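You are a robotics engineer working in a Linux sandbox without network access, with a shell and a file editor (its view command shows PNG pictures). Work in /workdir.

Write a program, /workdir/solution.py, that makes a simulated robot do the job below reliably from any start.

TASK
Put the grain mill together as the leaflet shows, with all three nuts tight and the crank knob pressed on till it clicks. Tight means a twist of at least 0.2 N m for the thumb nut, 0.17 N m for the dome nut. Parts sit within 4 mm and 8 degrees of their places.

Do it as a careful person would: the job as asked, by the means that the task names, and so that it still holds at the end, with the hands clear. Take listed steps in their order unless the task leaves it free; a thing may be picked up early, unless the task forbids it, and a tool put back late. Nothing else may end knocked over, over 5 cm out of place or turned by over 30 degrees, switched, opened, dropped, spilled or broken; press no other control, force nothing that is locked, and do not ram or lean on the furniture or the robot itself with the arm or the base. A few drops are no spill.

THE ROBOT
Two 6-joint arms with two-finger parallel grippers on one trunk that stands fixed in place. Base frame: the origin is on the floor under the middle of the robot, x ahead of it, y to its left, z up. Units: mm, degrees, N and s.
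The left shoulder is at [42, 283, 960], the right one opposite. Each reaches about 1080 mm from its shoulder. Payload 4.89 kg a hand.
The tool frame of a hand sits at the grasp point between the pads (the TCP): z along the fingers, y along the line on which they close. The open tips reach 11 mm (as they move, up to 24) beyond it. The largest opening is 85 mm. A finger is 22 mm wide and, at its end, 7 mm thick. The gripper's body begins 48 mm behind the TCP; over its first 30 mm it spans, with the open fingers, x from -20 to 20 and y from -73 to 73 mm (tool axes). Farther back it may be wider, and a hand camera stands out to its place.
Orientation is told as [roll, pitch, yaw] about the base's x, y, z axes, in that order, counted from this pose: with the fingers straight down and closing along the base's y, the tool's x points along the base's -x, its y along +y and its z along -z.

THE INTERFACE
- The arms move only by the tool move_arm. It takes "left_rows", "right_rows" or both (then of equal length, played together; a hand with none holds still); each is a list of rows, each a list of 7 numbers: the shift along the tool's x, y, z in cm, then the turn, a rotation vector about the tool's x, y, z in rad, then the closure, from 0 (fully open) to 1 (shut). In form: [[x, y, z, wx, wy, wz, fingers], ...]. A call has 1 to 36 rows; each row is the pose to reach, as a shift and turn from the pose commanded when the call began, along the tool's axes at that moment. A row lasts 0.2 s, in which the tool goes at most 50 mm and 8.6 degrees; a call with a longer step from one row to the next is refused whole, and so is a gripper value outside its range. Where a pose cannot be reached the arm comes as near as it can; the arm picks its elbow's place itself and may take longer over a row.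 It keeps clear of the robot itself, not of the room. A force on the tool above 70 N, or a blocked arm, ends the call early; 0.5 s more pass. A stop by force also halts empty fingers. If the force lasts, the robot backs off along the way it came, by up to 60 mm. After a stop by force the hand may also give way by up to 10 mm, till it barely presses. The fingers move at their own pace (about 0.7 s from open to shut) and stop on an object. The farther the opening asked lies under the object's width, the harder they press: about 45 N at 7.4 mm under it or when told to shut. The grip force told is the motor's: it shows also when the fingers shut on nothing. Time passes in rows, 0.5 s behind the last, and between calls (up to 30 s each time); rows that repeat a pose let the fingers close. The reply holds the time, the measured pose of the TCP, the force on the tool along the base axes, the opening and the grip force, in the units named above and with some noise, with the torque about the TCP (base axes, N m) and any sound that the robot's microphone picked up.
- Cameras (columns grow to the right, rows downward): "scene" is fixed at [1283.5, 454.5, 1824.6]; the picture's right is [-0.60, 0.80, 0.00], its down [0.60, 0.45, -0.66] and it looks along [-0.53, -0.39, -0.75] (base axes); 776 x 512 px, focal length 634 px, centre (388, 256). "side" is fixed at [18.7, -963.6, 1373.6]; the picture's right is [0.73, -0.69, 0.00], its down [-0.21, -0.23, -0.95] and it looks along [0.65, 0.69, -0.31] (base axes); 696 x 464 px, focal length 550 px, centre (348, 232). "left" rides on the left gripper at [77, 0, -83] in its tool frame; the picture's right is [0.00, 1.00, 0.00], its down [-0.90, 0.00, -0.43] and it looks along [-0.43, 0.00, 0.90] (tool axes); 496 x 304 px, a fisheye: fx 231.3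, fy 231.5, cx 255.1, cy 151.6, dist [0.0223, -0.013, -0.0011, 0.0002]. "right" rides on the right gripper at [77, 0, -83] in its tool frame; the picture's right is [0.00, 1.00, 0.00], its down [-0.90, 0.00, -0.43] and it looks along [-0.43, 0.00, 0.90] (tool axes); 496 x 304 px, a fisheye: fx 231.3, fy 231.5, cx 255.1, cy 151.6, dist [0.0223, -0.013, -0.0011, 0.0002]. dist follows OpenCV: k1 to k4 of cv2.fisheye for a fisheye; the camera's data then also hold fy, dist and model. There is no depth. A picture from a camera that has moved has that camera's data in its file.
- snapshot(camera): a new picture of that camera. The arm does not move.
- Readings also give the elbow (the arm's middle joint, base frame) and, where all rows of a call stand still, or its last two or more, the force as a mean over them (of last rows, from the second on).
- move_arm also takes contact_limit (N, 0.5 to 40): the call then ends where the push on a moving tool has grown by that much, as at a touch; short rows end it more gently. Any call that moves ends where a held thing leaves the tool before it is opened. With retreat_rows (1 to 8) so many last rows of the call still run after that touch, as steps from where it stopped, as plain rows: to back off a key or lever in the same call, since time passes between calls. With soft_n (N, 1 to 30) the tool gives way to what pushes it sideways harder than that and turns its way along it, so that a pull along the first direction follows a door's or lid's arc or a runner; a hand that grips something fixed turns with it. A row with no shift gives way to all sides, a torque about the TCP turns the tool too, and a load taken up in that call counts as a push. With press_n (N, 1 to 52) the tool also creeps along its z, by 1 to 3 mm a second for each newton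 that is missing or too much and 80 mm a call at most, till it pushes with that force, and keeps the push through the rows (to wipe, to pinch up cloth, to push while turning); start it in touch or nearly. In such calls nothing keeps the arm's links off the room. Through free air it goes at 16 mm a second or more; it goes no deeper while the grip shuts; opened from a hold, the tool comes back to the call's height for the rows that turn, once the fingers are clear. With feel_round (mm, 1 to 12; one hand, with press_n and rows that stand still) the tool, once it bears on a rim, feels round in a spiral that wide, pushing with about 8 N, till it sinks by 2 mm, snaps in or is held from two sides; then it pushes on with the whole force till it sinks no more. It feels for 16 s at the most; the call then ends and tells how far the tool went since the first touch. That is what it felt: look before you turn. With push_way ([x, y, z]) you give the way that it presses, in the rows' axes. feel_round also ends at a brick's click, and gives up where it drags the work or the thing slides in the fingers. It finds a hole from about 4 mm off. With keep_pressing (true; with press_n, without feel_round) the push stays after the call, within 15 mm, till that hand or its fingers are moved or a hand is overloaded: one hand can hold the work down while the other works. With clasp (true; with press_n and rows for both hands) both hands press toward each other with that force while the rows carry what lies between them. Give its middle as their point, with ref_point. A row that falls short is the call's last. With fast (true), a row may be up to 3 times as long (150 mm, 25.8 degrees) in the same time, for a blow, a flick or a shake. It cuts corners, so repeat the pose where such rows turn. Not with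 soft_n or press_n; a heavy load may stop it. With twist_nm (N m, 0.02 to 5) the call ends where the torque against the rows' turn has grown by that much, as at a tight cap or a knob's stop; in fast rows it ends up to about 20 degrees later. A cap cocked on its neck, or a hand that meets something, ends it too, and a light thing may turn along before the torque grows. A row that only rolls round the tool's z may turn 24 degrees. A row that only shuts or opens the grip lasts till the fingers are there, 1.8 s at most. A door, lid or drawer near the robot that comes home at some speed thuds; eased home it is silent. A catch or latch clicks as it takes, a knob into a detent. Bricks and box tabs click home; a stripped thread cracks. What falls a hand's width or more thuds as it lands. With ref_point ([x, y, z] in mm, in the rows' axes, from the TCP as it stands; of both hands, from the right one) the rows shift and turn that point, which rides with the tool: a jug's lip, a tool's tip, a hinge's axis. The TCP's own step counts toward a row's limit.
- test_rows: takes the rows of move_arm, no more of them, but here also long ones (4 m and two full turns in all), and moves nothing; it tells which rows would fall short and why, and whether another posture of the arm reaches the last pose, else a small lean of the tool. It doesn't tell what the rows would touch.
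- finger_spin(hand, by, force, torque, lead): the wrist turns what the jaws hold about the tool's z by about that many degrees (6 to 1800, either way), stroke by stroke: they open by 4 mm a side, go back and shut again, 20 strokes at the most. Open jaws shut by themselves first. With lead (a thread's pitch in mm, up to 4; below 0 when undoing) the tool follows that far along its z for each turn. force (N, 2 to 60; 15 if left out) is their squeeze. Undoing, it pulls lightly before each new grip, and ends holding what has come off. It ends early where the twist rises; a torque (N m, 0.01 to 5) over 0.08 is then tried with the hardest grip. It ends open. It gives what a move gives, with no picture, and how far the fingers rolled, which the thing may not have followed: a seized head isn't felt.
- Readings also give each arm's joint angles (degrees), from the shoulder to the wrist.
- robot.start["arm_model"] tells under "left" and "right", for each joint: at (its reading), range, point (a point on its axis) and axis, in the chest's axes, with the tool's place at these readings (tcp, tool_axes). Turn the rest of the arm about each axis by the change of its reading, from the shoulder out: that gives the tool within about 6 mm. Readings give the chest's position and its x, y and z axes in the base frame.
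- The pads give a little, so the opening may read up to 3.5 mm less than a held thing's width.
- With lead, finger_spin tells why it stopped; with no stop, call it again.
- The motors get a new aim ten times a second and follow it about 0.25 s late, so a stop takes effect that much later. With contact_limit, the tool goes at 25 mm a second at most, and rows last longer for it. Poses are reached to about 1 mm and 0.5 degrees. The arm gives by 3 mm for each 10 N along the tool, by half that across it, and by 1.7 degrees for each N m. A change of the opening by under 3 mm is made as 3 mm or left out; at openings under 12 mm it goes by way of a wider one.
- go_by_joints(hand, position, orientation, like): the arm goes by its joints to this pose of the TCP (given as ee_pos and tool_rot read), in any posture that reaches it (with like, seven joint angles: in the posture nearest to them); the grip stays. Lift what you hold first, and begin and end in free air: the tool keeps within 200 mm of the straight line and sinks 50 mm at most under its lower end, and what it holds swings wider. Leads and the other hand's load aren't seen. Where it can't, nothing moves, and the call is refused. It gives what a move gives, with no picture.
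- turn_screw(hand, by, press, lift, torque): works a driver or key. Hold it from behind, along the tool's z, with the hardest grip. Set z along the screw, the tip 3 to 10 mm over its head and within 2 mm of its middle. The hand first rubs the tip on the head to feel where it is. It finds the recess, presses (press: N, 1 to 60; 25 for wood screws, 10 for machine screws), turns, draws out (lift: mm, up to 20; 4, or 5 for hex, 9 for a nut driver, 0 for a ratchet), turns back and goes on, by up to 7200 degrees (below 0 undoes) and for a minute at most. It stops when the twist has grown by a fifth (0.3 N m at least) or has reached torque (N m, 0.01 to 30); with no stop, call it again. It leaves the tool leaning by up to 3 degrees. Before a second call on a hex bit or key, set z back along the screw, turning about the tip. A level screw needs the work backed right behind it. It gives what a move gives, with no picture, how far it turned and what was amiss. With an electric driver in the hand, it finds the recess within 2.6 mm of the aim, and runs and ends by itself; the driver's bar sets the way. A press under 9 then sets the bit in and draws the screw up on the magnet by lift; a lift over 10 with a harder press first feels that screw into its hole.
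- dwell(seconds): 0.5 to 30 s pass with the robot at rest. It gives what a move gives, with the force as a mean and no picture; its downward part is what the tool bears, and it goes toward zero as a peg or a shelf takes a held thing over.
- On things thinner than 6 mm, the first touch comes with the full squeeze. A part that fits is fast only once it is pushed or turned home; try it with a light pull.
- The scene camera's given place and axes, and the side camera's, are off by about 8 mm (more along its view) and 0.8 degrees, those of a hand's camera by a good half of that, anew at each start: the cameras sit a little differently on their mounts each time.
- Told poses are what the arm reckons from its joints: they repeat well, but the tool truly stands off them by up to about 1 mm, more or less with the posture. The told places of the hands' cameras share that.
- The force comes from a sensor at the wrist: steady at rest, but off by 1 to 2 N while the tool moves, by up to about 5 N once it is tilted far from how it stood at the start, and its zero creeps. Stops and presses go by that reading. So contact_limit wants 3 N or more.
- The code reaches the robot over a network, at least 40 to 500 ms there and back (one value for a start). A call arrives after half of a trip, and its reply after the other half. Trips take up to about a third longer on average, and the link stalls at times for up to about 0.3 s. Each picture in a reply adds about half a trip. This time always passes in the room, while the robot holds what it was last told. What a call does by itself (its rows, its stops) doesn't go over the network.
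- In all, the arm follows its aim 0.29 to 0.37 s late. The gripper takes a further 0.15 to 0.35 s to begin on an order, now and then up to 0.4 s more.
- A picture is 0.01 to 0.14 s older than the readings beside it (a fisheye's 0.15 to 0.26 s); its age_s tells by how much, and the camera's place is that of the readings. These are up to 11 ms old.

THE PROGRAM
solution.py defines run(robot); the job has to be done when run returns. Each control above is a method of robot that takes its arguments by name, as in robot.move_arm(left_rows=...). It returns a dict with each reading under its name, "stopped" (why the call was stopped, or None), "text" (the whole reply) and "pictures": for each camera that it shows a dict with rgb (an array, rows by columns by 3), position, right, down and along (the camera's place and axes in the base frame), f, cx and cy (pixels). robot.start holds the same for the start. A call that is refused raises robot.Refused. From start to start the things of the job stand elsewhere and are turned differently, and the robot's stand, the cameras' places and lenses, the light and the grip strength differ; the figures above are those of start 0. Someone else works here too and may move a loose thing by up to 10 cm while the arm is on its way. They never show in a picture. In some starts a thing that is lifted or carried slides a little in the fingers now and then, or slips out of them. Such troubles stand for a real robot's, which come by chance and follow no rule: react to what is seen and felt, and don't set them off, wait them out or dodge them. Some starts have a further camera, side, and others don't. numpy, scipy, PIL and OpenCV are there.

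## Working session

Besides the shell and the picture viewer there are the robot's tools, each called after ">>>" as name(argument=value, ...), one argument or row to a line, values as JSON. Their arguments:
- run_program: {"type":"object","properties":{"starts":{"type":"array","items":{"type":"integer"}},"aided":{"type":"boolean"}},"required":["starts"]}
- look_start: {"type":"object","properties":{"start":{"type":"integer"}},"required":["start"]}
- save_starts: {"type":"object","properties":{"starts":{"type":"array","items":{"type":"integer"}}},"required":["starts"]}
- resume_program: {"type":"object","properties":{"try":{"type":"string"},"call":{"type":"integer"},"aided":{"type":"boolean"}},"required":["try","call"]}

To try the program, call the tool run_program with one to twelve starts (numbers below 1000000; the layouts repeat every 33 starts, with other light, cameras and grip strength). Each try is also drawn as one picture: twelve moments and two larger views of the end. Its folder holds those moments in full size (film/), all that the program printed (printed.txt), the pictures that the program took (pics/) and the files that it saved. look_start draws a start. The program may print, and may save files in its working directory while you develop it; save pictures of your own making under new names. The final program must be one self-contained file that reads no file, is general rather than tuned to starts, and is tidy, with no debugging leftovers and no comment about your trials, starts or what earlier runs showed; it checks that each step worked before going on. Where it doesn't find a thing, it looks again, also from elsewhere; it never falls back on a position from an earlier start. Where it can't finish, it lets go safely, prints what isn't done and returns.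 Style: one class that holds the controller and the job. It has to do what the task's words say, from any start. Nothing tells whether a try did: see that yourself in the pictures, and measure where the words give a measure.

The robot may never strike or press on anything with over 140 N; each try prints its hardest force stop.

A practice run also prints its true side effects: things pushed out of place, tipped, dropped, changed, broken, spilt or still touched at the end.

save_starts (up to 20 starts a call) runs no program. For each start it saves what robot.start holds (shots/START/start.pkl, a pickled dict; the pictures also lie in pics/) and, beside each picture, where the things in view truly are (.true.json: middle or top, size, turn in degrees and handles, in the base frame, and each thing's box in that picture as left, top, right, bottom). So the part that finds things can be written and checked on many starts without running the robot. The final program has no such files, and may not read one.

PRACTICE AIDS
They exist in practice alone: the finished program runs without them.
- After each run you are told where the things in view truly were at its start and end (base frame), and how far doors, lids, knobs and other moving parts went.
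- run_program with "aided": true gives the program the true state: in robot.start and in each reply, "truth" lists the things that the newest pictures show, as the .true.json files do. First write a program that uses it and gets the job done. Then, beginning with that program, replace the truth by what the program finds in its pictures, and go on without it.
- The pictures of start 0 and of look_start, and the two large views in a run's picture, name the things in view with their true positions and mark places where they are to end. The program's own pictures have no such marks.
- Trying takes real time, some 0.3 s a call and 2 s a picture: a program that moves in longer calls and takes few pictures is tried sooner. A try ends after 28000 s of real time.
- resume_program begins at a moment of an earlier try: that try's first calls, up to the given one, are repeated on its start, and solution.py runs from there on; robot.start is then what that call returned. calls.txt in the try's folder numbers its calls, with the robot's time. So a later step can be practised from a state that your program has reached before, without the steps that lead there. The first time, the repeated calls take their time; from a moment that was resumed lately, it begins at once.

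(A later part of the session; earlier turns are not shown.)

```bash
cd /workdir && ls src && wc -l src/* && cat src/h_job.py
```

```text
a_geom.py
b_parts.py
c_see.py
c_shape.py
d_fit.py
d_search.py
e_motion.py
f_look.py
g_handle.py
h_job.py
x_dev.py
y_data.py
y_exp.py
y_full.py
y_servo.py
   237 src/a_geom.py
   156 src/b_parts.py
   145 src/c_see.py
   203 src/c_shape.py
    80 src/d_fit.py
   283 src/d_search.py
   320 src/e_motion.py
   310 src/f_look.py
   270 src/g_handle.py
   315 src/h_job.py
   102 src/x_dev.py
    24 src/y_data.py
     6 src/y_exp.py
     4 src/y_full.py
    20 src/y_servo.py
  2475 total

    # ------------------------------------------------------------ nuts

    def upright_hand(self, point):
        return max(SIDE, key=lambda hand: reach_margin(hand, (point + 50 * UP, DOWN)))

    def hover_over(self, hand, part, opening, roll):
        """Brings an upright hand over a round part of the mill; gives the middle of the part's foot."""
        self.closure[hand] = closure_for(opening)
        self.travel({hand: upright(hand, part.pose[0] + (part.kind.height + 15) * UP, part.kind.width, roll)}, rest=3)
        views = [self.look(hand)]
        self.measure_mill(views)
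        return np.append(self.measure(part, views, FIRM).pose[0][:2], part.pose[0][2])

    def straighten_spindle(self):
        """Pinches the spindle's tip from two ways, which brings it over the mill's middle if it leans."""
        tip = point_of(self.body.pose, (0, 0, 227))
        hand = self.upright_hand(tip)
        self.park(OTHER[hand])
        self.closure[hand] = closure_for(44)
        self.travel({hand: upright(hand, tip, 6, -45)})
        for angle in (90, 0):
            self.set_jaws([hand], 0)
            self.set_jaws([hand], 44)
            self.roll(hand, angle, 22)

    def come_onto(self, hand, nut, roll=-155):
        """Sets the open fingers round a nut."""
        foot = self.hover_over(hand, nut, nut.kind.width + 9, roll)
        grip = upright(hand, foot + 4 * UP, nut.kind.width, roll)
        self.glide({hand: (np.append(grip[0][:2], self.aim[hand][0][2]), grip[1])}, 10)
        self.glide({hand: grip}, 4, contact_limit=8)
        if self.miss(hand, grip) > 4:
            raise Trouble(f"the fingers did not get round the {nut.name}")

    def stroke(self, hand, nut, angle, step, twist):
        """Takes a new grip on a nut and turns it; tells whether the twist was reached."""
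        wide = closure_for(nut.kind.width + 9)
        back = -155 - self.wrist(hand)
        rows = [[0, 0, 0, 0, 0, np.radians(each), wide] for each in np.linspace(0, back, int(abs(back) / 23) + 2)]
        self.closure[hand] = 1.0
        self.command("move_arm", **{hand + "_rows": rows + [rows[-1], rows[-1][:6] + [1.0]]})
        self.track_aim(hand)
        if abs(self.opening(hand) - nut.kind.width) > 3.5:
            raise Trouble(f"the {nut.name} is not between the fingers")
        thread, start = THREADS[nut.name], self.wrist(hand)
        stopped = self.roll(hand, angle, step, thread.pitch, twist_nm=twist)
        height = nut.seat[0][2] - thread.pitch * (self.wrist(hand) - start) / 360
        self.seat(nut, placed(*nut.seat[0][:2], max(height, thread.home)))
        return "torque" in (stopped or "")

    def run_down(self, hand, nut):
        """Spins a nut down its thread till it bears."""
        thread = THREADS[nut.name]
        for _ in range(int(360 / 315 * (nut.seat[0][2] - thread.home) / thread.pitch) + 4):
            if self.stroke(hand, nut, 315, 22, 0.16) and nut.seat[0][2] < thread.home + 1.5:
                break
        self.seat(nut, placed(*nut.seat[0][:2], thread.home))

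    def touch_top(self, hand, top, opening):
        """Brings the fingertips from straight above onto a point; tells how high over it they touch."""
        self.set_jaws([hand], opening)
        self.glide({hand: (top + (tip_reach(opening) + 7) * UP, self.aim[hand][1])}, 10)
        if not self.shift(hand, -13 * UP, 1.3, contact_limit=4):
            raise Trouble("the fingertips touched nothing")
        return self.pose(hand)[0][2] - tip_reach(opening) - top[2]

    def press_tight(self, hand, nut):
        """Turns a nut on a little with the fingertips pressing on its top; gives the greatest twist felt."""
        thread, felt = THREADS[nut.name], 0
        top = np.append(self.aim[hand][0][:2], nut.pose[0][2] + thread.bearing)
        self.set_jaws([hand], nut.kind.width + 9)
        self.glide({hand: (top + 38 * UP, self.aim[hand][1])}, 8)
        self.roll(hand, -20 - self.wrist(hand), 22)
        self.command("dwell", seconds=0.5)
        idle = self.state[hand + "_moment"][2]
        self.touch_top(hand, top, thread.opening)
        self.press(hand, 50, 6, keep_pressing=True)
        for _ in range(4):
            if felt < thread.twist:
                self.roll(hand, 9, 2.5, press_n=50, keep_pressing=True)
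                felt = max(felt, self.state[hand + "_moment"][2] - idle)
        self.shift(hand, 20 * UP, 6)
        self.track_aim(hand)
        return felt

    def tighten(self, hand, nut):
        """Twists a nut tight from above, as a grip on its sides slips too early."""
        thread, felt = THREADS[nut.name], 0
        for _ in range(4):
            felt = max(felt, self.press_tight(hand, nut))
            if felt > thread.twist:
                return
        if felt < thread.tight:
            raise Trouble(f"the {nut.name} is not tight")

    def screw_on(self, name, tighten):
        """Runs a thumb nut down, and tightens it if that is asked."""
        nut = self.parts[name]
        hand = self.upright_hand(nut.pose[0])
        self.park(OTHER[hand])
        self.come_onto(hand, nut)
        self.run_down(hand, nut)
        if tighten:
            self.tighten(hand, nut)
        self.let_go(hand)

    def block_crank(self, hand):
        """Puts shut fingers into the crank's way, so that the spindle cannot turn along; gives where it will rest."""
        bearings = SIDE[hand] * 110 + np.arange(-45.0, 46, 5)
        matrices = rot_z(bearings) @ rot_y(45) @ rot_z(180) @ DOWN
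        poses = self.body.pose[0] + apply(rot_z(bearings), vec(86, 0, 203)) - tip_reach(0) * matrices[:, :, 2], matrices
        free = abs(wrap(bearings - yaw_of(self.parts["crank"].pose[1]))) > 30
        score = self.rate(hand, poses, (0,), self.blocks(), 40, free) - abs(bearings - SIDE[hand] * 110) / 30
        if score.max() == -np.inf:
            raise Trouble("the crank cannot be held")
        self.closure[hand] = 1.0
        self.travel({hand: (poses[0][score.argmax()], matrices[score.argmax()])})
        return bearings[score.argmax()] + 17

    def find_crank(self):
        crank, nut = self.parts["crank"], self.parts["dome nut"]
        views = self.inspect(self.nearest_hand(nut.pose[0]), [nut.pose[0]] * 2, 190, without=["dome nut"])
        self.measure_mill(views)
        self.measure_spin(crank, views, range(0, 360, 6))

    def screw_on_dome_nut(self):
        nut, crank = self.parts["dome nut"], self.parts["crank"]
        hand = self.upright_hand(nut.pose[0])
        self.find_crank()
        self.park(hand)
        rest = self.block_crank(OTHER[hand])
        self.come_onto(hand, nut)
        self.run_down(hand, nut)
        self.tighten(hand, nut)
        self.let_go(hand)
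        self.seat(crank, placed(*crank.seat[0], rest - yaw_of(self.body.pose[1])))
        self.park(OTHER[hand])
        self.find_crank()

    # ------------------------------------------------------------ crank, knob and tray

    def press_knob(self):
        """Presses the knob onto its pin till it clicks."""
        knob = self.parts["knob"]
        hand = self.upright_hand(knob.pose[0])
        self.park(OTHER[hand])
        top = self.hover_over(hand, knob, 40, 0) + knob.kind.height * UP
        height = self.touch_top(hand, top, 0)
        clicked = False
        for force in (28, 42):
            if not clicked:
                self.press(hand, force, 10)
                clicked = "heard" in self.state["text"]
        self.shift(hand, 14 * UP, 8)
        self.track_aim(hand)
        if not clicked and min(height, self.touch_top(hand, top, 0)) > -1.3:
            raise Trouble("the knob did not click")
        self.seat(knob, compose(self.parts["crank"].seat, placed(PIN, 0, 8)))
        self.closure[hand] = closure_for(40)

    def set_crank(self):
        """Turns the crank by its nut till it points as the leaflet shows."""
        crank, nut, knob = (self.parts[name] for name in ("crank", "dome nut", "knob"))
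        for _ in range(4):
            off = yaw_of(crank.seat[1])
            if abs(off) < 3:
                return
            hand = self.upright_hand(nut.pose[0])
            self.park(OTHER[hand])
            self.come_onto(hand, nut, -off / 2)
            self.set_jaws([hand], 0)
            self.roll(hand, off, 8)
            self.let_go(hand)
            self.seat(crank, placed(*crank.seat[0]))
            knob.seat = knob.pose = None
            self.shift(hand, 50 * UP)
            self.find_crank()
            self.seat(knob, compose(crank.seat, placed(PIN, 0, 8)))
        self.undone.append("the crank does not point as in the leaflet")

    def slide_tray_in(self):
        """Takes the tray by a wall and slides it into the body as far as the fingers allow."""
        step, tray = STEPS["tray"], self.parts["tray"]
        self.look_at(self.body)
        hand = self.pick(tray)

        def move(across, depth, up, pace, **options):
            """Goes to a place in the body's frame; tells how far in the tray is there."""
            self.glide({hand: self.holding_at(hand, compose(self.body.pose, placed(across, depth, 11.4 + up)))}, pace, **options)
            return seen_from(self.body.pose, self.held_pose(hand)[0])[1]

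        for _ in range(3):
            self.travel({hand: self.holding_at(hand, compose(self.body.pose, placed(0, -166, 11.4)))}, rest=3)
            self.look(hand)
            for across, up in ((0, 0), (0, 1.2), (0, -1.2), (2, 0), (-2, 0), (2, 1.5), (-2, 1.5), (2, -1.5), (-2, -1.5)):
                move(across, -158, up, 10)
                if move(across, -138, up, 1.5, contact_limit=5) < -142:
                    continue
                if any(move(across, step.seat[0][1], up, 3, contact_limit=limit) > -92 for limit in (6, 6, 8)):
                    self.release(hand)
                    self.seat(tray, placed(0, seen_from(self.body.pose, tray.pose[0])[1], 10))
                    return
            move(0, -166, 0, 8)
        raise Trouble("the tray does not go into the body")

    def push_tray_home(self):
        """Pushes the tray in by its knob with shut fingertips."""
        tray, inward = self.parts["tray"], self.body.pose[1][:, 1]
        matrices = np.array([self.body.pose[1] @ rot_z(-90) @ rot_y(45) @ rot_z(spin) @ DOWN for spin in (0, 180)])
        poses = point_of(tray.pose, (0, -100, 13)) - tip_reach(0) * matrices[:, :, 2], matrices
        scores = {hand: self.rate(hand, poses, (0,), self.blocks(), 40) - np.linalg.norm(self.aim[hand][0] - poses[0][0]) / 200
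                  for hand in SIDE}
        hand = max(SIDE, key=lambda hand: scores[hand].max())
        self.park(OTHER[hand])
        self.closure[hand] = 1.0
        start = poses[0][scores[hand].argmax()], matrices[scores[hand].argmax()]
        self.travel({hand: start})
        way = 15.7 + TRAY_HOME[0][1] - tray.seat[0][1]
        for length, pace in ((way - 8, 4), (way + 6, 1.3)):
            self.glide({hand: (start[0] + length * inward, start[1])}, pace, contact_limit=6)
        short = way - (self.pose(hand)[0] - start[0]) @ inward
        self.shift(hand, -25 * inward, 10)
        self.seat(tray, compose(TRAY_HOME, placed(y=-short * (short > 3))))
        self.closure[hand] = closure_for(40)
        if short > 3:
            raise Trouble("the tray is not home")

    # ------------------------------------------------------------ the job

    def attempt(self, action, *arguments):
        """Does a piece of the job, starting it afresh when something goes wrong."""
        for left in (3, 2, 1, 0):
            try:
                if self.mill_lost:
                    self.find_mill_again()
                return action(*arguments)
            except (Trouble, self.robot.Refused) as trouble:
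                print(trouble)
                self.come_clear()
                if not left:
                    raise Trouble(str(trouble)) from trouble

    def come_clear(self):
        for hand in SIDE:
            for _ in range(2):
                try:
                    self.let_go(hand)
                    self.park(hand)
                    break
                except (Trouble, self.robot.Refused) as trouble:
                    print(trouble)

    def mount_part(self, name):
        """Puts a part in, unless it is in already, and checks that it sits."""
        part = self.parts[name]
        if part.seat is None:
            self.put_in(name)
        if name == "crank":
            self.seat(part, (part.seat[0], rot_z(yaw_of(part.seat[1])) @ rot_y(6)))
        views = self.check_seat(part)
        if name == "runner stone":
            self.measure_spin(part, views, range(0, 90, 9), (vec(0, 0, 22), 9))

    def mount_bridge(self):
        if self.parts["bridge"].seat is None:
            self.straighten_spindle()
        self.mount_part("bridge")

    def mount_thumb_nut(self, name, tighten):
        self.mount_part(name)
        self.screw_on(name, tighten)
        self.check_seat(self.parts[name])

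    def mount_dome_nut(self):
        self.mount_part("dome nut")
        self.screw_on_dome_nut()
        self.check_seat(self.parts["dome nut"])

    def mount_knob(self):
        self.mount_part("knob")
        self.press_knob()

    def mount_tray(self):
        if self.parts["tray"].seat is None:
            self.slide_tray_in()
        self.push_tray_home()
        self.check_seat(self.parts["tray"])

    def pieces(self):
        """The job in the leaflet's order: what each piece does, and how."""
        def mount(*names):
            return [(f"fit the {name}", self.mount_part, name) for name in names]

        return [("find the parts", self.take_stock), ("find the body's opening", self.find_front),
                ("set the body right", self.site_mill),
                *mount("bed stone", "spring", "runner stone", "spindle", "feed cone", "casing", "hopper"),
                ("fit the bridge", self.mount_bridge),
                ("run the first thumb nut down", self.mount_thumb_nut, "first thumb nut", False),
                ("tighten the second thumb nut", self.mount_thumb_nut, "second thumb nut", True),
                ("tighten the first thumb nut", self.mount_thumb_nut, "first thumb nut", True),
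                *mount("bushing", "collar", "crank"),
                ("tighten the dome nut", self.mount_dome_nut), ("press the knob on", self.mount_knob),
                ("set the crank", self.set_crank), ("slide the tray in", self.mount_tray)]

    def run(self):
        pieces = self.pieces()
        try:
            while pieces:
                self.attempt(*pieces[0][1:])
                pieces.pop(0)
        except Trouble:
            self.undone += [piece[0] for piece in pieces]
        self.come_clear()
        print("Not done: " + "; ".join(self.undone) if self.undone else "The mill is put together.")
```

```bash
cd /workdir && cat src/f_look.py
```

```text
    # ------------------------------------------------------------ looking

    def snapshot(self, hand):
        picture = self.robot.snapshot(camera=hand)["pictures"][hand]
        return new_view(picture, compose(told_eye(picture), inverse(self.told_mount[hand])), self.opening(hand))

    def look(self, hand):
        """Takes a view; what the hand holds is measured in it and then left out of it."""
        view, hold = develop(self.snapshot(hand), self.mount[hand]), self.held[hand]
        self.idle_force[hand] = self.force(hand)[2]
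        if hold:
            self.gauge(hold, view, self.mount[hand])
            blank_out(view.clear, view, hold.part.shape, compose(view.tool, hold.pose))
        return view

    def gauge(self, hold, view, mount):
        """Measures how a part lies in the fingers: as it was gripped, unless it has clearly slid, swung or drooped.

        One view tells little about distance, so the fits stay close to what they start from."""
        shape, sights, down = hold.part.shape, [(view, mount)], -view.tool[1][2]
        pads, sag = vec(0, 0, tip_reach(hold.width) - 11), unit(down * [1, 0, 1])
        overhang = point_of(hold.gripped, shape.centre)[1]
        by_wall, hinge = abs(overhang) > 20, unit(np.cross((0, overhang, 0), down) + 1e-9)
        changes = (product((0, 3, 6, 10), (0, -5, 5, -11, 11), (0, 2.5, 5, 7.5, 10)) if by_wall
                   else product((0, 2, 4, 6, 8.5, 11, 14), (0, -7, 7, -14, 14, -22, 22), (0,)))
        fits = []
        for slide, swing, droop in changes:
            start = compose((pads + slide * sag, turn(droop * hinge) @ rot_y(swing)), raised(hold.gripped, -pads[2]))
            pose = fit(shape, start, sights, SNUG)
            fits.append(Record(pose=pose, score=edge_score(shape, pose, sights), worth=1 - slide / 100 - abs(swing) / 200))
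        best = max(fits, key=lambda found: found.score * found.worth)
        if best.score > (max(1.25 * fits[0].score, 0.25) if by_wall else max(1.5 * fits[0].score, 0.35)):
            hold.gripped = best.pose
        else:
            best = fits[0]
        hold.pose, hold.score = best.pose, best.score

    def view_pose(self, hand, target, distance, earlier=(), without=(), toward=None):
        """A free pose near the present one that shows the target from a side not seen earlier, or from a given one."""
        spins, leans, extra = [a.ravel() for a in np.meshgrid(np.arange(-180, 180, 15), (0, -20, 20, -35), (0, 40, 90, 150))]
        matrices = rot_z(spins) @ rot_y(leans) @ DOWN
        sights = matrices @ SIGHT
        eyes = target - (distance + extra[:, None]) * sights
        poses = eyes - matrices @ EYE[0], matrices
        centres, radii = hand_balls(hand, poses, self.tool_balls(hand))
        reach = np.minimum(reach_margin(hand, poses), reach_margin(hand, raised(poses, 30)))
        free = (reach > 5) & (lift_needed(self.blocks(), centres, radii + 16) <= 0)
        line = target - sights[:, None] * np.arange(30, 200, 8)[:, None]
        screened = (gaps(self.blocks(without), line, 6) < 0).sum(1) > 1
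        rolls = arm_posture(hand, poses).roll - self.wrist(hand)
        cost = extra / 20 + abs(leans) / 15 + abs(rolls) / 45 + 8 * screened + np.maximum(40 - reach, 0) / 20
        for view in earlier:
            cost += np.maximum(35 - angle_between(sights, target - view.eye[0]), 0) / 4
        if toward is not None:
            cost += angle_between(sights, toward) / 2
        for k in np.argsort(cost + 1000 * ~free)[:40]:
            if free[k] and self.route(hand, (poses[0][k], matrices[k])):
                return poses[0][k], matrices[k]
        return None

    def inspect(self, hand, targets, distance, earlier=(), **options):
        """Takes a view of each target, every one from another side."""
        views = []
        self.park(OTHER[hand])
        for target in targets:
            pose = self.view_pose(hand, target, distance, [*earlier, *views][-3:], **options)
            if pose is not None:
                self.travel({hand: pose}, rest=3)
                views.append(self.look(hand))
        return views

    # ------------------------------------------------------------ finding things

    def scene(self, without=()):
        """What a loose thing may rest on, and what may hide it."""
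        def blocks_of(names):
            return [each for name in names if name not in without and self.parts[name].pose is not None
                    for each in part_blocks(self.parts[name].kind, self.parts[name].pose)]

        mill = ["body"] + [name for name in ("bed stone", "runner stone") if self.parts[name].seat is not None]
        fixed = [each for name, pose in self.fixtures.items() if "board" in name for each in part_blocks(FIXTURES[name], pose)]
        return Record(ground=np.array([COUNTER_BLOCK] + fixed + blocks_of(mill)),
                      screens=np.array([COUNTER_BLOCK] + blocks_of(["body", "tray", "casing", "hopper"])))

    def find(self, name, spots, views):
        """The pose of the one thing of this name round the spots."""
        fits = search(LOOKS[name], spots, views, self.scene([name]))
        if not fits or fits[0].score < 0.15:
            raise Trouble(f"the {name} was not found")
        return fits[0].pose

    def identify(self, names, zone, views):
        """Finds loose parts in a zone, the surest first, as each one found makes the rest easier."""
        for least in (0.42, 0.32, 0):
            missing = [self.parts[name] for name in names if self.parts[name].pose is None]
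            if not missing:
                return
            scene, fits = self.scene(), {}
            known = np.array([COUNTER_BLOCK] + [each for part in self.parts.values() if part.pose is not None
                                                for each in part_blocks(part.kind, part.pose)])
            for part in missing:
                if id(part.look) not in fits:
                    found = search(part.look, sweep(part.look, zone, views, scene, 5), views, scene)
                    fits[id(part.look)] = [each for each in found if gaps(known, each.centre, 0) > 1]
            for name, found in assign({part.name: fits[id(part.look)] for part in missing}).items():
                part = self.parts[name]
                if found.score > max(least, part.look.least):
                    part.pose = found.pose
                    account_for(views, part.shape, part.pose)

    def survey(self):
        """Flies both cameras over the work place, which also shows how they sit on the hands."""
        taken = {hand: [] for hand in SIDE}
        for stop in SURVEY:
            goals = {hand: (vec(x, y, SURVEY_HEIGHT), rot_z(yaw) @ DOWN) for hand, (x, y, yaw) in stop.items()}
            if self.mount:
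                self.travel(goals, rest=3)
            else:
                self.glide(goals, 42, rest=3)
            for hand in SIDE:
                taken[hand].append(self.snapshot(hand))
        self.mount = self.mount or {hand: calibrate(taken[hand]) for hand in SIDE}
        return [develop(view, self.mount[hand]) for hand in SIDE for view in taken[hand]]

    def take_stock(self):
        """Finds the body, the boards, what stands round them, and the parts."""
        views = self.survey()
        self.body.pose = self.find("body", sweep(LOOKS["body"], WORK_PLACE, views, self.scene(), 3), views)
        beside = self.body.pose[0][:2] + [[-80, -310], [80, -150]]
        board = self.find("small board", sweep(LOOKS["small board"], beside, views, self.scene(), 3), views)
        for name, fixture in FIXTURES.items():
            self.fixtures[name] = self.find(name, [board[0] + fixture.place + SHAPES[name].centre], views)
        self.parts["spindle"].pose = self.spindle_in_block(views)
        self.sort_out(views)

    def spindle_in_block(self, views):
        board = self.fixtures["long board"]
        return self.find("spindle", [point_of(board, (60, -55, 96))], views)[0], board[1]

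    def sort_out(self, views):
        """Finds the parts whose places are not known, on and round the two boards."""
        small, long = self.fixtures["small board"], self.fixtures["long board"]
        self.discount(views)
        self.identify(BIG_PARTS, long[0][:2] + [[-130, -280], [130, 300]], views)
        zone = small[0][:2] + [[-130, -190], [150, 170]]
        self.identify(LONG_PARTS, zone, views)
        if any(self.parts[name].pose is None for name in LONG_PARTS + SMALL_PARTS):
            near = self.inspect("right", carried(small, vec(-60, 10, 18, -60, -70, 18, 80, -70, 18, 80, 10, 18).reshape(4, 3)), 190)
            self.discount(near)
            self.identify(LONG_PARTS + SMALL_PARTS, zone, views + near)

    def discount(self, views):
        """Leaves what is known out of the search in these views."""
        for name in ("sponge", "leaflet"):
            account_for(views, SHAPES[name], self.fixtures[name])
        for part in self.parts.values():
            if part.pose is not None:
                account_for(views, part.shape, part.pose)

    def hunt(self, part, last, attempt):
        """Looks for a part that is not where it was: round its last place, then everywhere."""
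        part.pose = None
        if last is not None and attempt < 2:
            hand, middle = nearer_hand(last), np.append(last[:2], MAT + 15)
            ring = middle + circle(60, 0, 3 + attempt)
            views = self.inspect(hand, ring, 240 + 40 * attempt, part.views)
            self.discount(views)
            self.identify([part.name], middle[:2] + np.array([[-1, -1], [1, 1]]) * (130 + 90 * attempt), views)
            return
        for name in BIG_PARTS + LONG_PARTS + SMALL_PARTS:
            if self.parts[name].seat is None:
                self.parts[name].pose = None
        views = self.survey()
        self.sort_out(views)
        self.identify([part.name], self.fixtures["small board"][0][:2] + [[-130, -280], [300, 950]], views)

    def confirm(self, part, hand):
        """Measures a loose part from two sides, or four if in doubt how it lies; tells whether it is where it was."""
        centre, scene, views = point_of(part.pose, part.shape.centre), self.scene([part.name]), []
        for _ in range(2):
            views += self.inspect(hand, [centre] * 2, 125 + 0.8 * part.shape.size, views or part.views, without=[part.name])
            fits = search(part.look, [centre], views, scene, part.look.reach + 8, 30 if part.shape.size < 50 else 6)
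            if not fits or fits[0].score < 0.7 * part.look.least or not in_doubt(fits, part.kind.reversible):
                break
        part.views = views
        if not fits or fits[0].score < part.look.least:
            return False
        kind = PART_KINDS[part.name]
        for rival in [rival for group in LOOKALIKES if kind in group for rival in group if rival != kind]:
            if search(LOOKS[rival], [fits[0].centre], views, scene)[0].score > 1.3 * fits[0].score:
                return False
        part.pose = self.keyed(part, fits[0].pose)
        return True

    def keyed(self, part, pose):
        """The spindle's squares are too small to see; they lie as the block holds them."""
        return (pose[0], self.fixtures["long board"][1]) if part.name == "spindle" else pose

    def locate(self, part, hand=None):
        """Makes sure of a loose part's pose, searching for it where it has gone."""
        last = part.lost_at
        for attempt in range(4):
            if part.pose is not None:
                last = part.pose[0]
                if self.confirm(part, hand if hand and not attempt else nearer_hand(last)):
                    return
            if attempt < 3:
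                self.hunt(part, last, attempt)
        raise Trouble(f"the {part.name} was not found")

    # ------------------------------------------------------------ measuring the mill

    def set_mill(self, pose):
        self.body.pose = pose
        for part in self.parts.values():
            if part.seat is not None:
                part.pose = compose(pose, part.seat)

    def in_mill(self, part, pose, focus=None):
        """The shape of a part at a pose, with the rest of the mill round it."""
        return amid(part.shape, [(other.shape, compose(inverse(pose), other.pose)) for other in self.parts.values()
                                 if other is not part and (other is self.body or other.seat is not None)], focus)

    def measure(self, part, views, slack, focus=None, spread=3, start=None):
        """Fits a part of the mill among the others; gives its pose and how well it shows there."""
        start = start or part.pose
        shape, sights = self.in_mill(part, part.pose if part is self.body else start, focus), sights_of(views)
        pose = fit(shape, start, sights, slack, spreads=(spread, 2.5, 2, 1.5, 1, 1))
        return Record(pose=pose, score=edge_score(shape, pose, sights))

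    def measure_mill(self, views, shifts=((0, 0),), reach=18, spin=10):
        """Fits the mill where it was; where that is not borne out, scans for it so far round places shifted so."""
        def best_of(starts):
            return max((self.measure(self.body, views, (4, 4, 0.02, 0.01, 0.01, 3), None, spread, start)
                        for start in starts for spread in (3, 6)), key=lambda found: found.score)

        last = placed(*self.body.pose[0][:2], COUNTER, yaw_of(self.body.pose[1]))
        found = best_of([last])
        if views and found.score < 0.55:
            shape, turns = self.in_mill(self.body, self.body.pose), last[1] @ yaws(5, spin + 1, -spin)
            hits = [hit for shift in shifts
                    for hit in scan(shape, last[0] + (*shift, 0), turns, [COUNTER], sights_of(views), reach)[:3]]
            other = best_of([pose for _, pose in sorted(hits, key=lambda hit: -hit[0])[:4]])
            found = other if other.score > 1.15 * found.score else found
        self.mill_lost = found.score < 0.3
        if self.mill_lost:
            raise Trouble("the mill is not where it was")
        self.set_mill(found.pose)

    def find_mill_again(self):
        last = self.body.pose[0]
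        views = self.inspect(nearer_hand(last), last + circle(60, 75, 3), 330)
        self.measure_mill(views, list(product((-80, 0, 80), repeat=2)), 42, 40)

    def measure_seat(self, step, views):
        """The pose of a step's seat, going by what shows round its mouth."""
        self.measure_mill(views)
        if step.on == "crank":
            self.measure_spin(self.parts["crank"], views, range(-12, 13, 6))
        return compose(self.measure(self.parts[step.on], views, FIRM, (step.mouth, step.around)).pose, step.seat)

    def measure_spin(self, part, views, spins, focus=None):
        """Finds how a part is turned about the spindle, trying these turns from how it was."""
        fits = [self.measure(part, views, (1, 1, 0.5, 0.3, 0.3, 5), focus, 4, compose(part.pose, placed(yaw=spin)))
                for spin in spins]
        best = max(fits, key=lambda found: found.score * (0.3 + paint_score(part.shape, found.pose, sights_of(views))))
        self.seat(part, placed(*part.seat[0], yaw_of(self.body.pose[1].T @ best.pose[1])))

    def seat(self, part, seat):
        """Counts a part as sitting so in the mill's frame."""
        part.seat, part.pose = seat, compose(self.body.pose, seat)

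    def look_at(self, part, count=2, earlier=()):
        """Views of a part of the mill, with the mill measured anew."""
        top = point_of(part.pose, part.shape.centre * [1, 1, 2])
        views = self.inspect(self.nearest_hand(top), [top] * count, 115 + 0.6 * part.shape.size, earlier, without=[part.name])
        self.measure_mill(views)
        return views

    def nearest_hand(self, point):
        return min(SIDE, key=lambda hand: np.linalg.norm(self.aim[hand][0] - point))

    def check_seat(self, part):
        """Makes sure by sight that a part sits in its seat; gives the views."""
        views = []
        for again in (False, True):
            views += self.look_at(part, earlier=views)
            fits = [self.measure(part, views, (2.5, 2.5, 2.5, 4, 4, 3), start=raised(part.pose, lift))
                    for lift in ((0, 4, 8, 14, 21) if again else (0,))]
            found = max(fits, key=lambda found: found.score)
            shift, matrix = compose(inverse(part.pose), found.pose)
            if found.score > 0.3 and np.linalg.norm(shift * [1, 1, 0.5 if part.name in THREADS else 1]) < 3.2 and slant(matrix) < 7:
                return views
        part.seat, part.views, part.perched = None, [], found.score > 0.3
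        part.pose, part.lost_at = found.pose if part.perched else None, part.pose[0]
        raise Trouble(f"the {part.name} is not in its seat")

    def find_front(self):
        """The body looks the same from both sides when seen from above, so its opening is looked into."""
        sides = sorted((compose(self.body.pose, placed(yaw=yaw)) for yaw in (0, 180)), key=lambda pose: -pose[1][:, 1] @ (1, 0.3, 0))
        for pose in sides * 2:
            face = point_of(pose, (0, -75, 45))
            views = self.inspect(nearer_hand(face - 100 * pose[1][:, 1]), [face], 230, toward=pose[1][:, 1] - UP)
            ratio = views and angle_between(-pose[1][:, 1], views[0].eye[0] - face) < 58 and darkness(views[0], pose)
            if ratio:
                self.set_mill(pose if ratio < 0.52 else compose(pose, placed(yaw=180)))
                self.measure_mill(views)
                return
        raise Trouble("the body's opening was not seen")
```

```bash
cd /workdir && cat src/g_handle.py
```

```text
    # ------------------------------------------------------------ taking and setting down

    def still_there(self, plan):
        """Looks at a part from just over its grip and corrects the plan; tells whether the part shows where it was."""
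        part = plan.part
        before, after = sights_of(part.views), sights_of([self.look(plan.hand)])
        scene = self.scene([part.name])
        pose = self.keyed(part, refit(part.look, part.pose, before + after, scene).pose)
        if edge_score(part.shape, pose, after) < 0.4 * edge_score(part.shape, pose, before):
            return False
        afloat = hover_height(part.shape, pose, scene.ground)
        pose = raised(pose, -afloat * (abs(afloat) < 2))
        plan.start, part.pose = compose(compose(pose, inverse(part.pose)), plan.start), pose
        return True

    def reach_for(self, part, planner):
        """Brings an open hand over a part that is still where it was seen; gives the plan for the grip, if there is one."""
        doubted, perched, part.perched = None, part.perched, False
        for _ in range(4):
            plan = part.pose is not None and planner(part)
            if not perched:
                self.locate(part, plan and plan.hand)
                plan = planner(part)
            if not plan:
                return None
            self.park(OTHER[plan.hand])
            self.closure[plan.hand] = closure_for(plan.grip.width + plan.play)
            self.travel({plan.hand: backed_off(compose(plan.start, plan.grip.pose), 40)}, rest=3)
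            if perched or self.still_there(plan) or doubted is not None and np.linalg.norm(doubted - part.pose[0]) < 3:
                return plan
            doubted = part.pose[0]
        raise Trouble(f"the {part.name} does not stay in its place")

    def grasp(self, plan):
        """Goes down onto a part from over its grip and takes it up."""
        part, hand, take = plan.part, plan.hand, compose(plan.start, plan.grip.pose)
        self.glide({hand: take}, 5, contact_limit=8)
        if self.miss(hand, take) < 4:
            self.set_jaws([hand], 0)
        if self.miss(hand, take) > 4 or not -3.5 < self.opening(hand) - plan.grip.width < 2:
            part.misses.append(take[1])
            raise Trouble(f"the grip on the {part.name} missed")
        planned = inverse(plan.grip.pose)
        pose = compose(inverse(self.pose(hand)), plan.start)[0] * [1, 0, 1] + planned[0] * [0, 1, 0], planned[1]
        self.held[hand] = Record(part=part, pose=pose, gripped=pose, width=self.opening(hand), drop=plan.grip.drop,
                                 origin=plan.start)
        self.shift(hand, 36 * UP, 8, rest=0)

    def make_room(self, part):
        """Moves a part that cannot be taken straight to its seat, or else what is next to it, to a free place."""
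        loose = [other for other in self.parts.values() if other.seat is None and other.pose is not None
                 and other.name not in ("body", "spindle") and np.linalg.norm(other.pose[0] - part.pose[0]) < 110]
        for other in sorted(loose, key=lambda other: np.linalg.norm(other.pose[0] - part.pose[0])):
            plan = self.plan_move(other) and self.reach_for(other, self.plan_move)
            if plan:
                self.grasp(plan)
                self.held[plan.hand].origin = plan.goal
                self.let_go(plan.hand)
                other.views, other.misses = [], []
                return
        raise Trouble(f"there is no room to grip the {part.name}")

    def pick(self, part):
        """Takes a part up, so that it can go into its seat; gives the hand that holds it."""
        for _ in range(4):
            plan = self.reach_for(part, self.plan_step)
            if plan:
                self.grasp(plan)
                return plan.hand
            self.make_room(part)
        raise Trouble(f"the {part.name} cannot be gripped")

    def holding_at(self, hand, pose, height=0.0):
        """The tool pose that holds the part so high over a pose."""
        return raised(compose(pose, inverse(self.held[hand].pose)), height)

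    def descend(self, hand, goal, gates, lowest):
        """Lets the held part down over a goal till it touches, slowly at the gates; tells how high it then is."""
        heights = np.arange(self.held_pose(hand)[0][2] - goal[0][2], lowest - 1, -1.0)
        if len(heights) > 1:
            slow = (abs(heights[1:, None] - gates).min(1) < 4) | (heights[1:] < lowest + 10)
            positions, matrix = self.holding_at(hand, goal, heights)
            way = positions, np.array([matrix] * len(heights)), np.where(slow, 1.3, 5)
            self.play(self.paced({hand: way}, 1), contact_limit=5)
        return self.held_pose(hand)[0][2] - goal[0][2]

    def release(self, hand):
        hold, pose = self.held[hand], self.held_pose(hand)
        self.held[hand], hold.part.pose = None, pose
        self.set_jaws([hand], max(hold.width + 9, 14))

    def let_go(self, hand):
        """Puts what a hand holds back where it was taken, or takes the fingers off what they grip."""
        hold = self.held[hand]
        if hold:
            self.travel({hand: self.holding_at(hand, hold.origin, 36)})
            self.descend(hand, hold.origin, vec(30, 12), -4)
            self.release(hand)
        elif self.closure[hand] == 1 and self.opening(hand) > 2:
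            self.set_jaws([hand], self.opening(hand) + 9)

    # ------------------------------------------------------------ putting parts in

    def best_spin(self, hand, step):
        """How to turn the held part in its seat, so that the hand has room and reach."""
        hold = self.held[hand]
        kind = hold.part.kind
        puts = self.holding_at(hand, spun([self.seat_of(step)], kind.fits), hold.drop)
        score = self.rate(hand, puts, (hold.width, hold.width + 8), self.blocks(), step.rise + 2)
        score -= abs(arm_posture(hand, puts).roll - self.wrist(hand)) / 120
        if score.max() == -np.inf:
            raise Trouble(f"the {step.name} cannot be put in from this grip")
        return kind.fits[score.argmax()]

    def peer_past(self, hand, step, goal):
        """Looks at a seat with the held part drawn aside, from over everything that the mill could put in the way."""
        over, balls = self.holding_at(hand, goal, step.gates.max()), self.held[hand].part.kind.balls
        away = unit(over[1][:, 0] * [-1, -1, 0])
        aside = over[0] + away * (20 + (balls[:, 3] - balls[:, :3] @ goal[1].T @ away).max()), over[1]
        centres, radii = hand_balls(hand, aside, self.tool_balls(hand))
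        least = max(lift_needed(self.blocks(), centres, radii + 12), 0)
        for lift in (max(COUNTER + 205 - (centres[:, 2] - radii).min(), least), least):
            if self.route(hand, raised(aside, lift)):
                self.travel({hand: raised(aside, lift)}, rest=3)
                return [self.look(hand)]
        return self.inspect(hand, [point_of(self.parts[step.on].pose, step.mouth)], 220)

    def aim_at_seat(self, hand, step):
        """Brings the held part over its seat and measures both; gives the pose that it is to take."""
        spin = placed(yaw=self.best_spin(hand, step))
        views = self.peer_past(hand, step, compose(self.seat_of(step), spin))
        goal = compose(self.measure_seat(step, views), spin)
        self.travel({hand: self.holding_at(hand, goal, step.rise)}, rest=3)
        goal = compose(self.measure_seat(step, views + [self.look(hand)]), spin)
        self.settle(hand, self.holding_at(hand, goal, step.rise))
        return goal

    def wiggle(self, hand):
        """Twists the held part to and fro under a light push, till its square drops in."""
        start = self.held_pose(hand)
        for first, last in ((0, 48), (48, -48), (-48, 0)):
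            now = self.held_pose(hand)[0], start[1]
            angles = np.linspace(first, last, abs(last - first) // 4 + 1)[1:]
            self.bear_along(hand, 3, self.holding_at(hand, spun([now], angles)))
            if start[0][2] - self.held_pose(hand)[0][2] > 3:
                return

    def circle_in(self, hand):
        """Slides the held part round in widening circles under a light push, till it sinks."""
        top = self.pose(hand)[0][2]
        for radius in (1.6, 2.5, 3.4, 4.3):
            position, matrix = self.aim[hand]
            ring = position + np.vstack([circle(radius, 0, int(8 * radius)), np.zeros((2, 3))])
            self.bear_along(hand, 3.5, (ring, np.array([matrix] * len(ring))))
            if top - self.pose(hand)[0][2] > 2.2:
                return

    def is_caught(self, hand, shake):
        """Tells whether the held nut sits on its thread, which keeps it from going sideways."""
        middle, places = self.aim[hand], []
        for across in (shake, -shake, 0):
            goal = middle[0] + across * unit(vec(1, 1, 0)) + 0.8 * UP, middle[1]
            self.glide({hand: goal}, 3, rest=2)
            self.aim[hand] = goal
            places.append(self.pose(hand)[0][:2])
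        return np.linalg.norm(places[0] - places[1]) < 2 * shake - 2

    def work_in(self, hand, step, goal):
        """Lowers the held part into its seat, feeling for the way where it catches; tells whether it got there."""
        drop, last, stuck = self.held[hand].drop, step.gates.min(), np.inf
        for _ in range(len(step.gates) + 2):
            height = self.descend(hand, goal, step.gates, drop - 1 if drop else -6)
            jammed = height > stuck - 1.5
            if step.name in THREADS:
                if height < last + 2 and self.is_caught(hand, THREADS[step.name].shake):
                    return True
            elif height < last - (2 if jammed else 3.5):
                if height > drop + 4:
                    self.press(hand, 7, 8)
                return self.held_pose(hand)[0][2] - goal[0][2] < drop + 12
            if jammed:
                return False
            stuck = height
            if step.keyed and height < last + 3:
                self.wiggle(hand)
            else:
                self.circle_in(hand)
            position, matrix = self.held_pose(hand)
            goal = np.append(position[:2], goal[0][2]), rot_z(yaw_of(matrix))
        return False

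    def put_in(self, name):
        """Takes a part and sets it in its seat."""
        step, part = STEPS[name], self.parts[name]
        hand = self.pick(part)
        for _ in range(3):
            goal = self.aim_at_seat(hand, step)
            if self.work_in(hand, step, goal):
                if self.held[hand].drop:
                    self.shift(hand, 1.2 * UP)
                self.release(hand)
                seat = compose(inverse(self.body.pose), self.seat_of(step))
                self.seat(part, placed(*seat[0], yaw_of(self.body.pose[1].T @ part.pose[1])))
                return
            self.glide({hand: raised(self.aim[hand], goal[0][2] + step.rise - self.held_pose(hand)[0][2])}, 8)
        raise Trouble(f"the {name} does not go into its seat")

    # ------------------------------------------------------------ moving the mill

    @staticmethod
    def spare_reach(pose):
        """How much reach upright hands have to spare over the nuts and the knob of a mill that stands so."""
        spots = carried(pose, np.array([[POST, 0, 248], [-POST, 0, 248], [0, 0, 290], [PIN, 0, 305]]))
        return np.max([reach_margin(hand, (spots, np.broadcast_to(DOWN, spots.shape + (3,)))) for hand in SIDE], 0).min(-1)

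    def site_score(self, sites):
        """Rates places for the body, as far as there is a lack of reach over its nuts or of room round it."""
        outline = carried(sites, self.body.kind.balls[self.body.kind.balls[:, 2] == 0, :3])
        small = [each for name in LONG_PARTS + SMALL_PARTS if self.parts[name].pose is not None
                 for each in part_blocks(self.parts[name].kind, self.parts[name].pose)]
        room, elbow_room = (block_offsets(blocks, outline)[0].min((-2, -1), initial=99)
                            for blocks in (self.blocks(without=["body"])[1:], np.reshape(small, (-1, 8))))
        return Record(reach=self.spare_reach(sites), room=room, elbow_room=elbow_room)

    def best_site(self):
        """A free place between the boards where the nuts are in reach and the opening faces the robot."""
        board = self.fixtures["small board"][0]
        places = np.array([(board[0] + x, board[1] + y, COUNTER) for x in range(-65, 40, 5) for y in range(190, 280, 5)])
        site = self.site_score((places, np.broadcast_to(rot_z(-90), (len(places), 3, 3))))
        score = (1.5 * np.minimum(site.reach, 14) + 3 * np.minimum(site.room, 9) + np.minimum(site.elbow_room, 58)
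                 - np.linalg.norm(places - self.body.pose[0], axis=1) / 10)
        return places[score.argmax()], rot_z(-90)

    def carry_mill(self, goal):
        """Lifts the body by its two posts, a hand on each, and sets it down a quarter turn at most from how it was."""
        start = self.body.pose
        share, spin = np.linspace(0, 1, 12), wrap(yaw_of(goal[1]) - yaw_of(start[1]))
        way = start[0] + np.outer(share, (goal[0] - start[0]) * [1, 1, 0]), start[1] @ rot_z(spin * share)
        balls = self.body.kind.balls
        lift = np.clip(lift_needed(self.blocks(without=["body"])[1:], carried(way, balls[:, :3]), balls[:, 3]).max(), 0, 60) + 10
        grips, backs = {}, {}
        for hand, side in SIDE.items():
            matrix = rot_z(180 + 115 * side) @ rot_y(-40) @ DOWN
            posts = carried(way, vec(side * POST * np.sign(way[1][6, 1, 0]), 0, 172)[None])[:, 0]
            grips[hand] = posts - matrix[:, 2] * (tip_reach(8) - 12), matrix
            backs[hand] = 15 * UP - 40 * matrix[:, 2]
            self.closure[hand] = closure_for(32)
        self.travel({hand: (places[0] + backs[hand], matrix) for hand, (places, matrix) in grips.items()})
        if not self.glide({hand: (places[0], matrix) for hand, (places, matrix) in grips.items()}, 5, contact_limit=8):
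            self.set_jaws(SIDE, 0)
        if all(abs(self.opening(hand) - 8) < 3 for hand in SIDE):
            self.glide({hand: raised(self.aim[hand], lift) for hand in SIDE}, 8)
            self.play(self.paced({hand: (places + lift * UP, np.array([matrix] * len(places)), 8)
                                  for hand, (places, matrix) in grips.items()}, 1))
            self.glide({hand: (places[-1] - 1.5 * UP, matrix) for hand, (places, matrix) in grips.items()}, 2.5)
            self.set_mill((way[0][-1], way[1][-1]))
        self.set_jaws(SIDE, 32)
        self.glide({hand: (self.aim[hand][0] + backs[hand], self.aim[hand][1]) for hand in SIDE})

    def site_mill(self):
        """Turns and moves the body where its nuts would be out of reach, its opening faces away or it crowds the parts."""
        for moves in range(5):
            spin, site = wrap(-90 - yaw_of(self.body.pose[1])), self.site_score(self.body.pose)
            if abs(spin) < 30 and site.reach > 4 and (moves or site.elbow_room > 45):
                return
            goal = self.best_site()
            self.carry_mill(goal if abs(spin) < 105 else (goal[0], self.body.pose[1] @ rot_z(90 * np.sign(spin))))
            self.look_at(self.body)
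        raise Trouble("the body could not be brought into reach")
```

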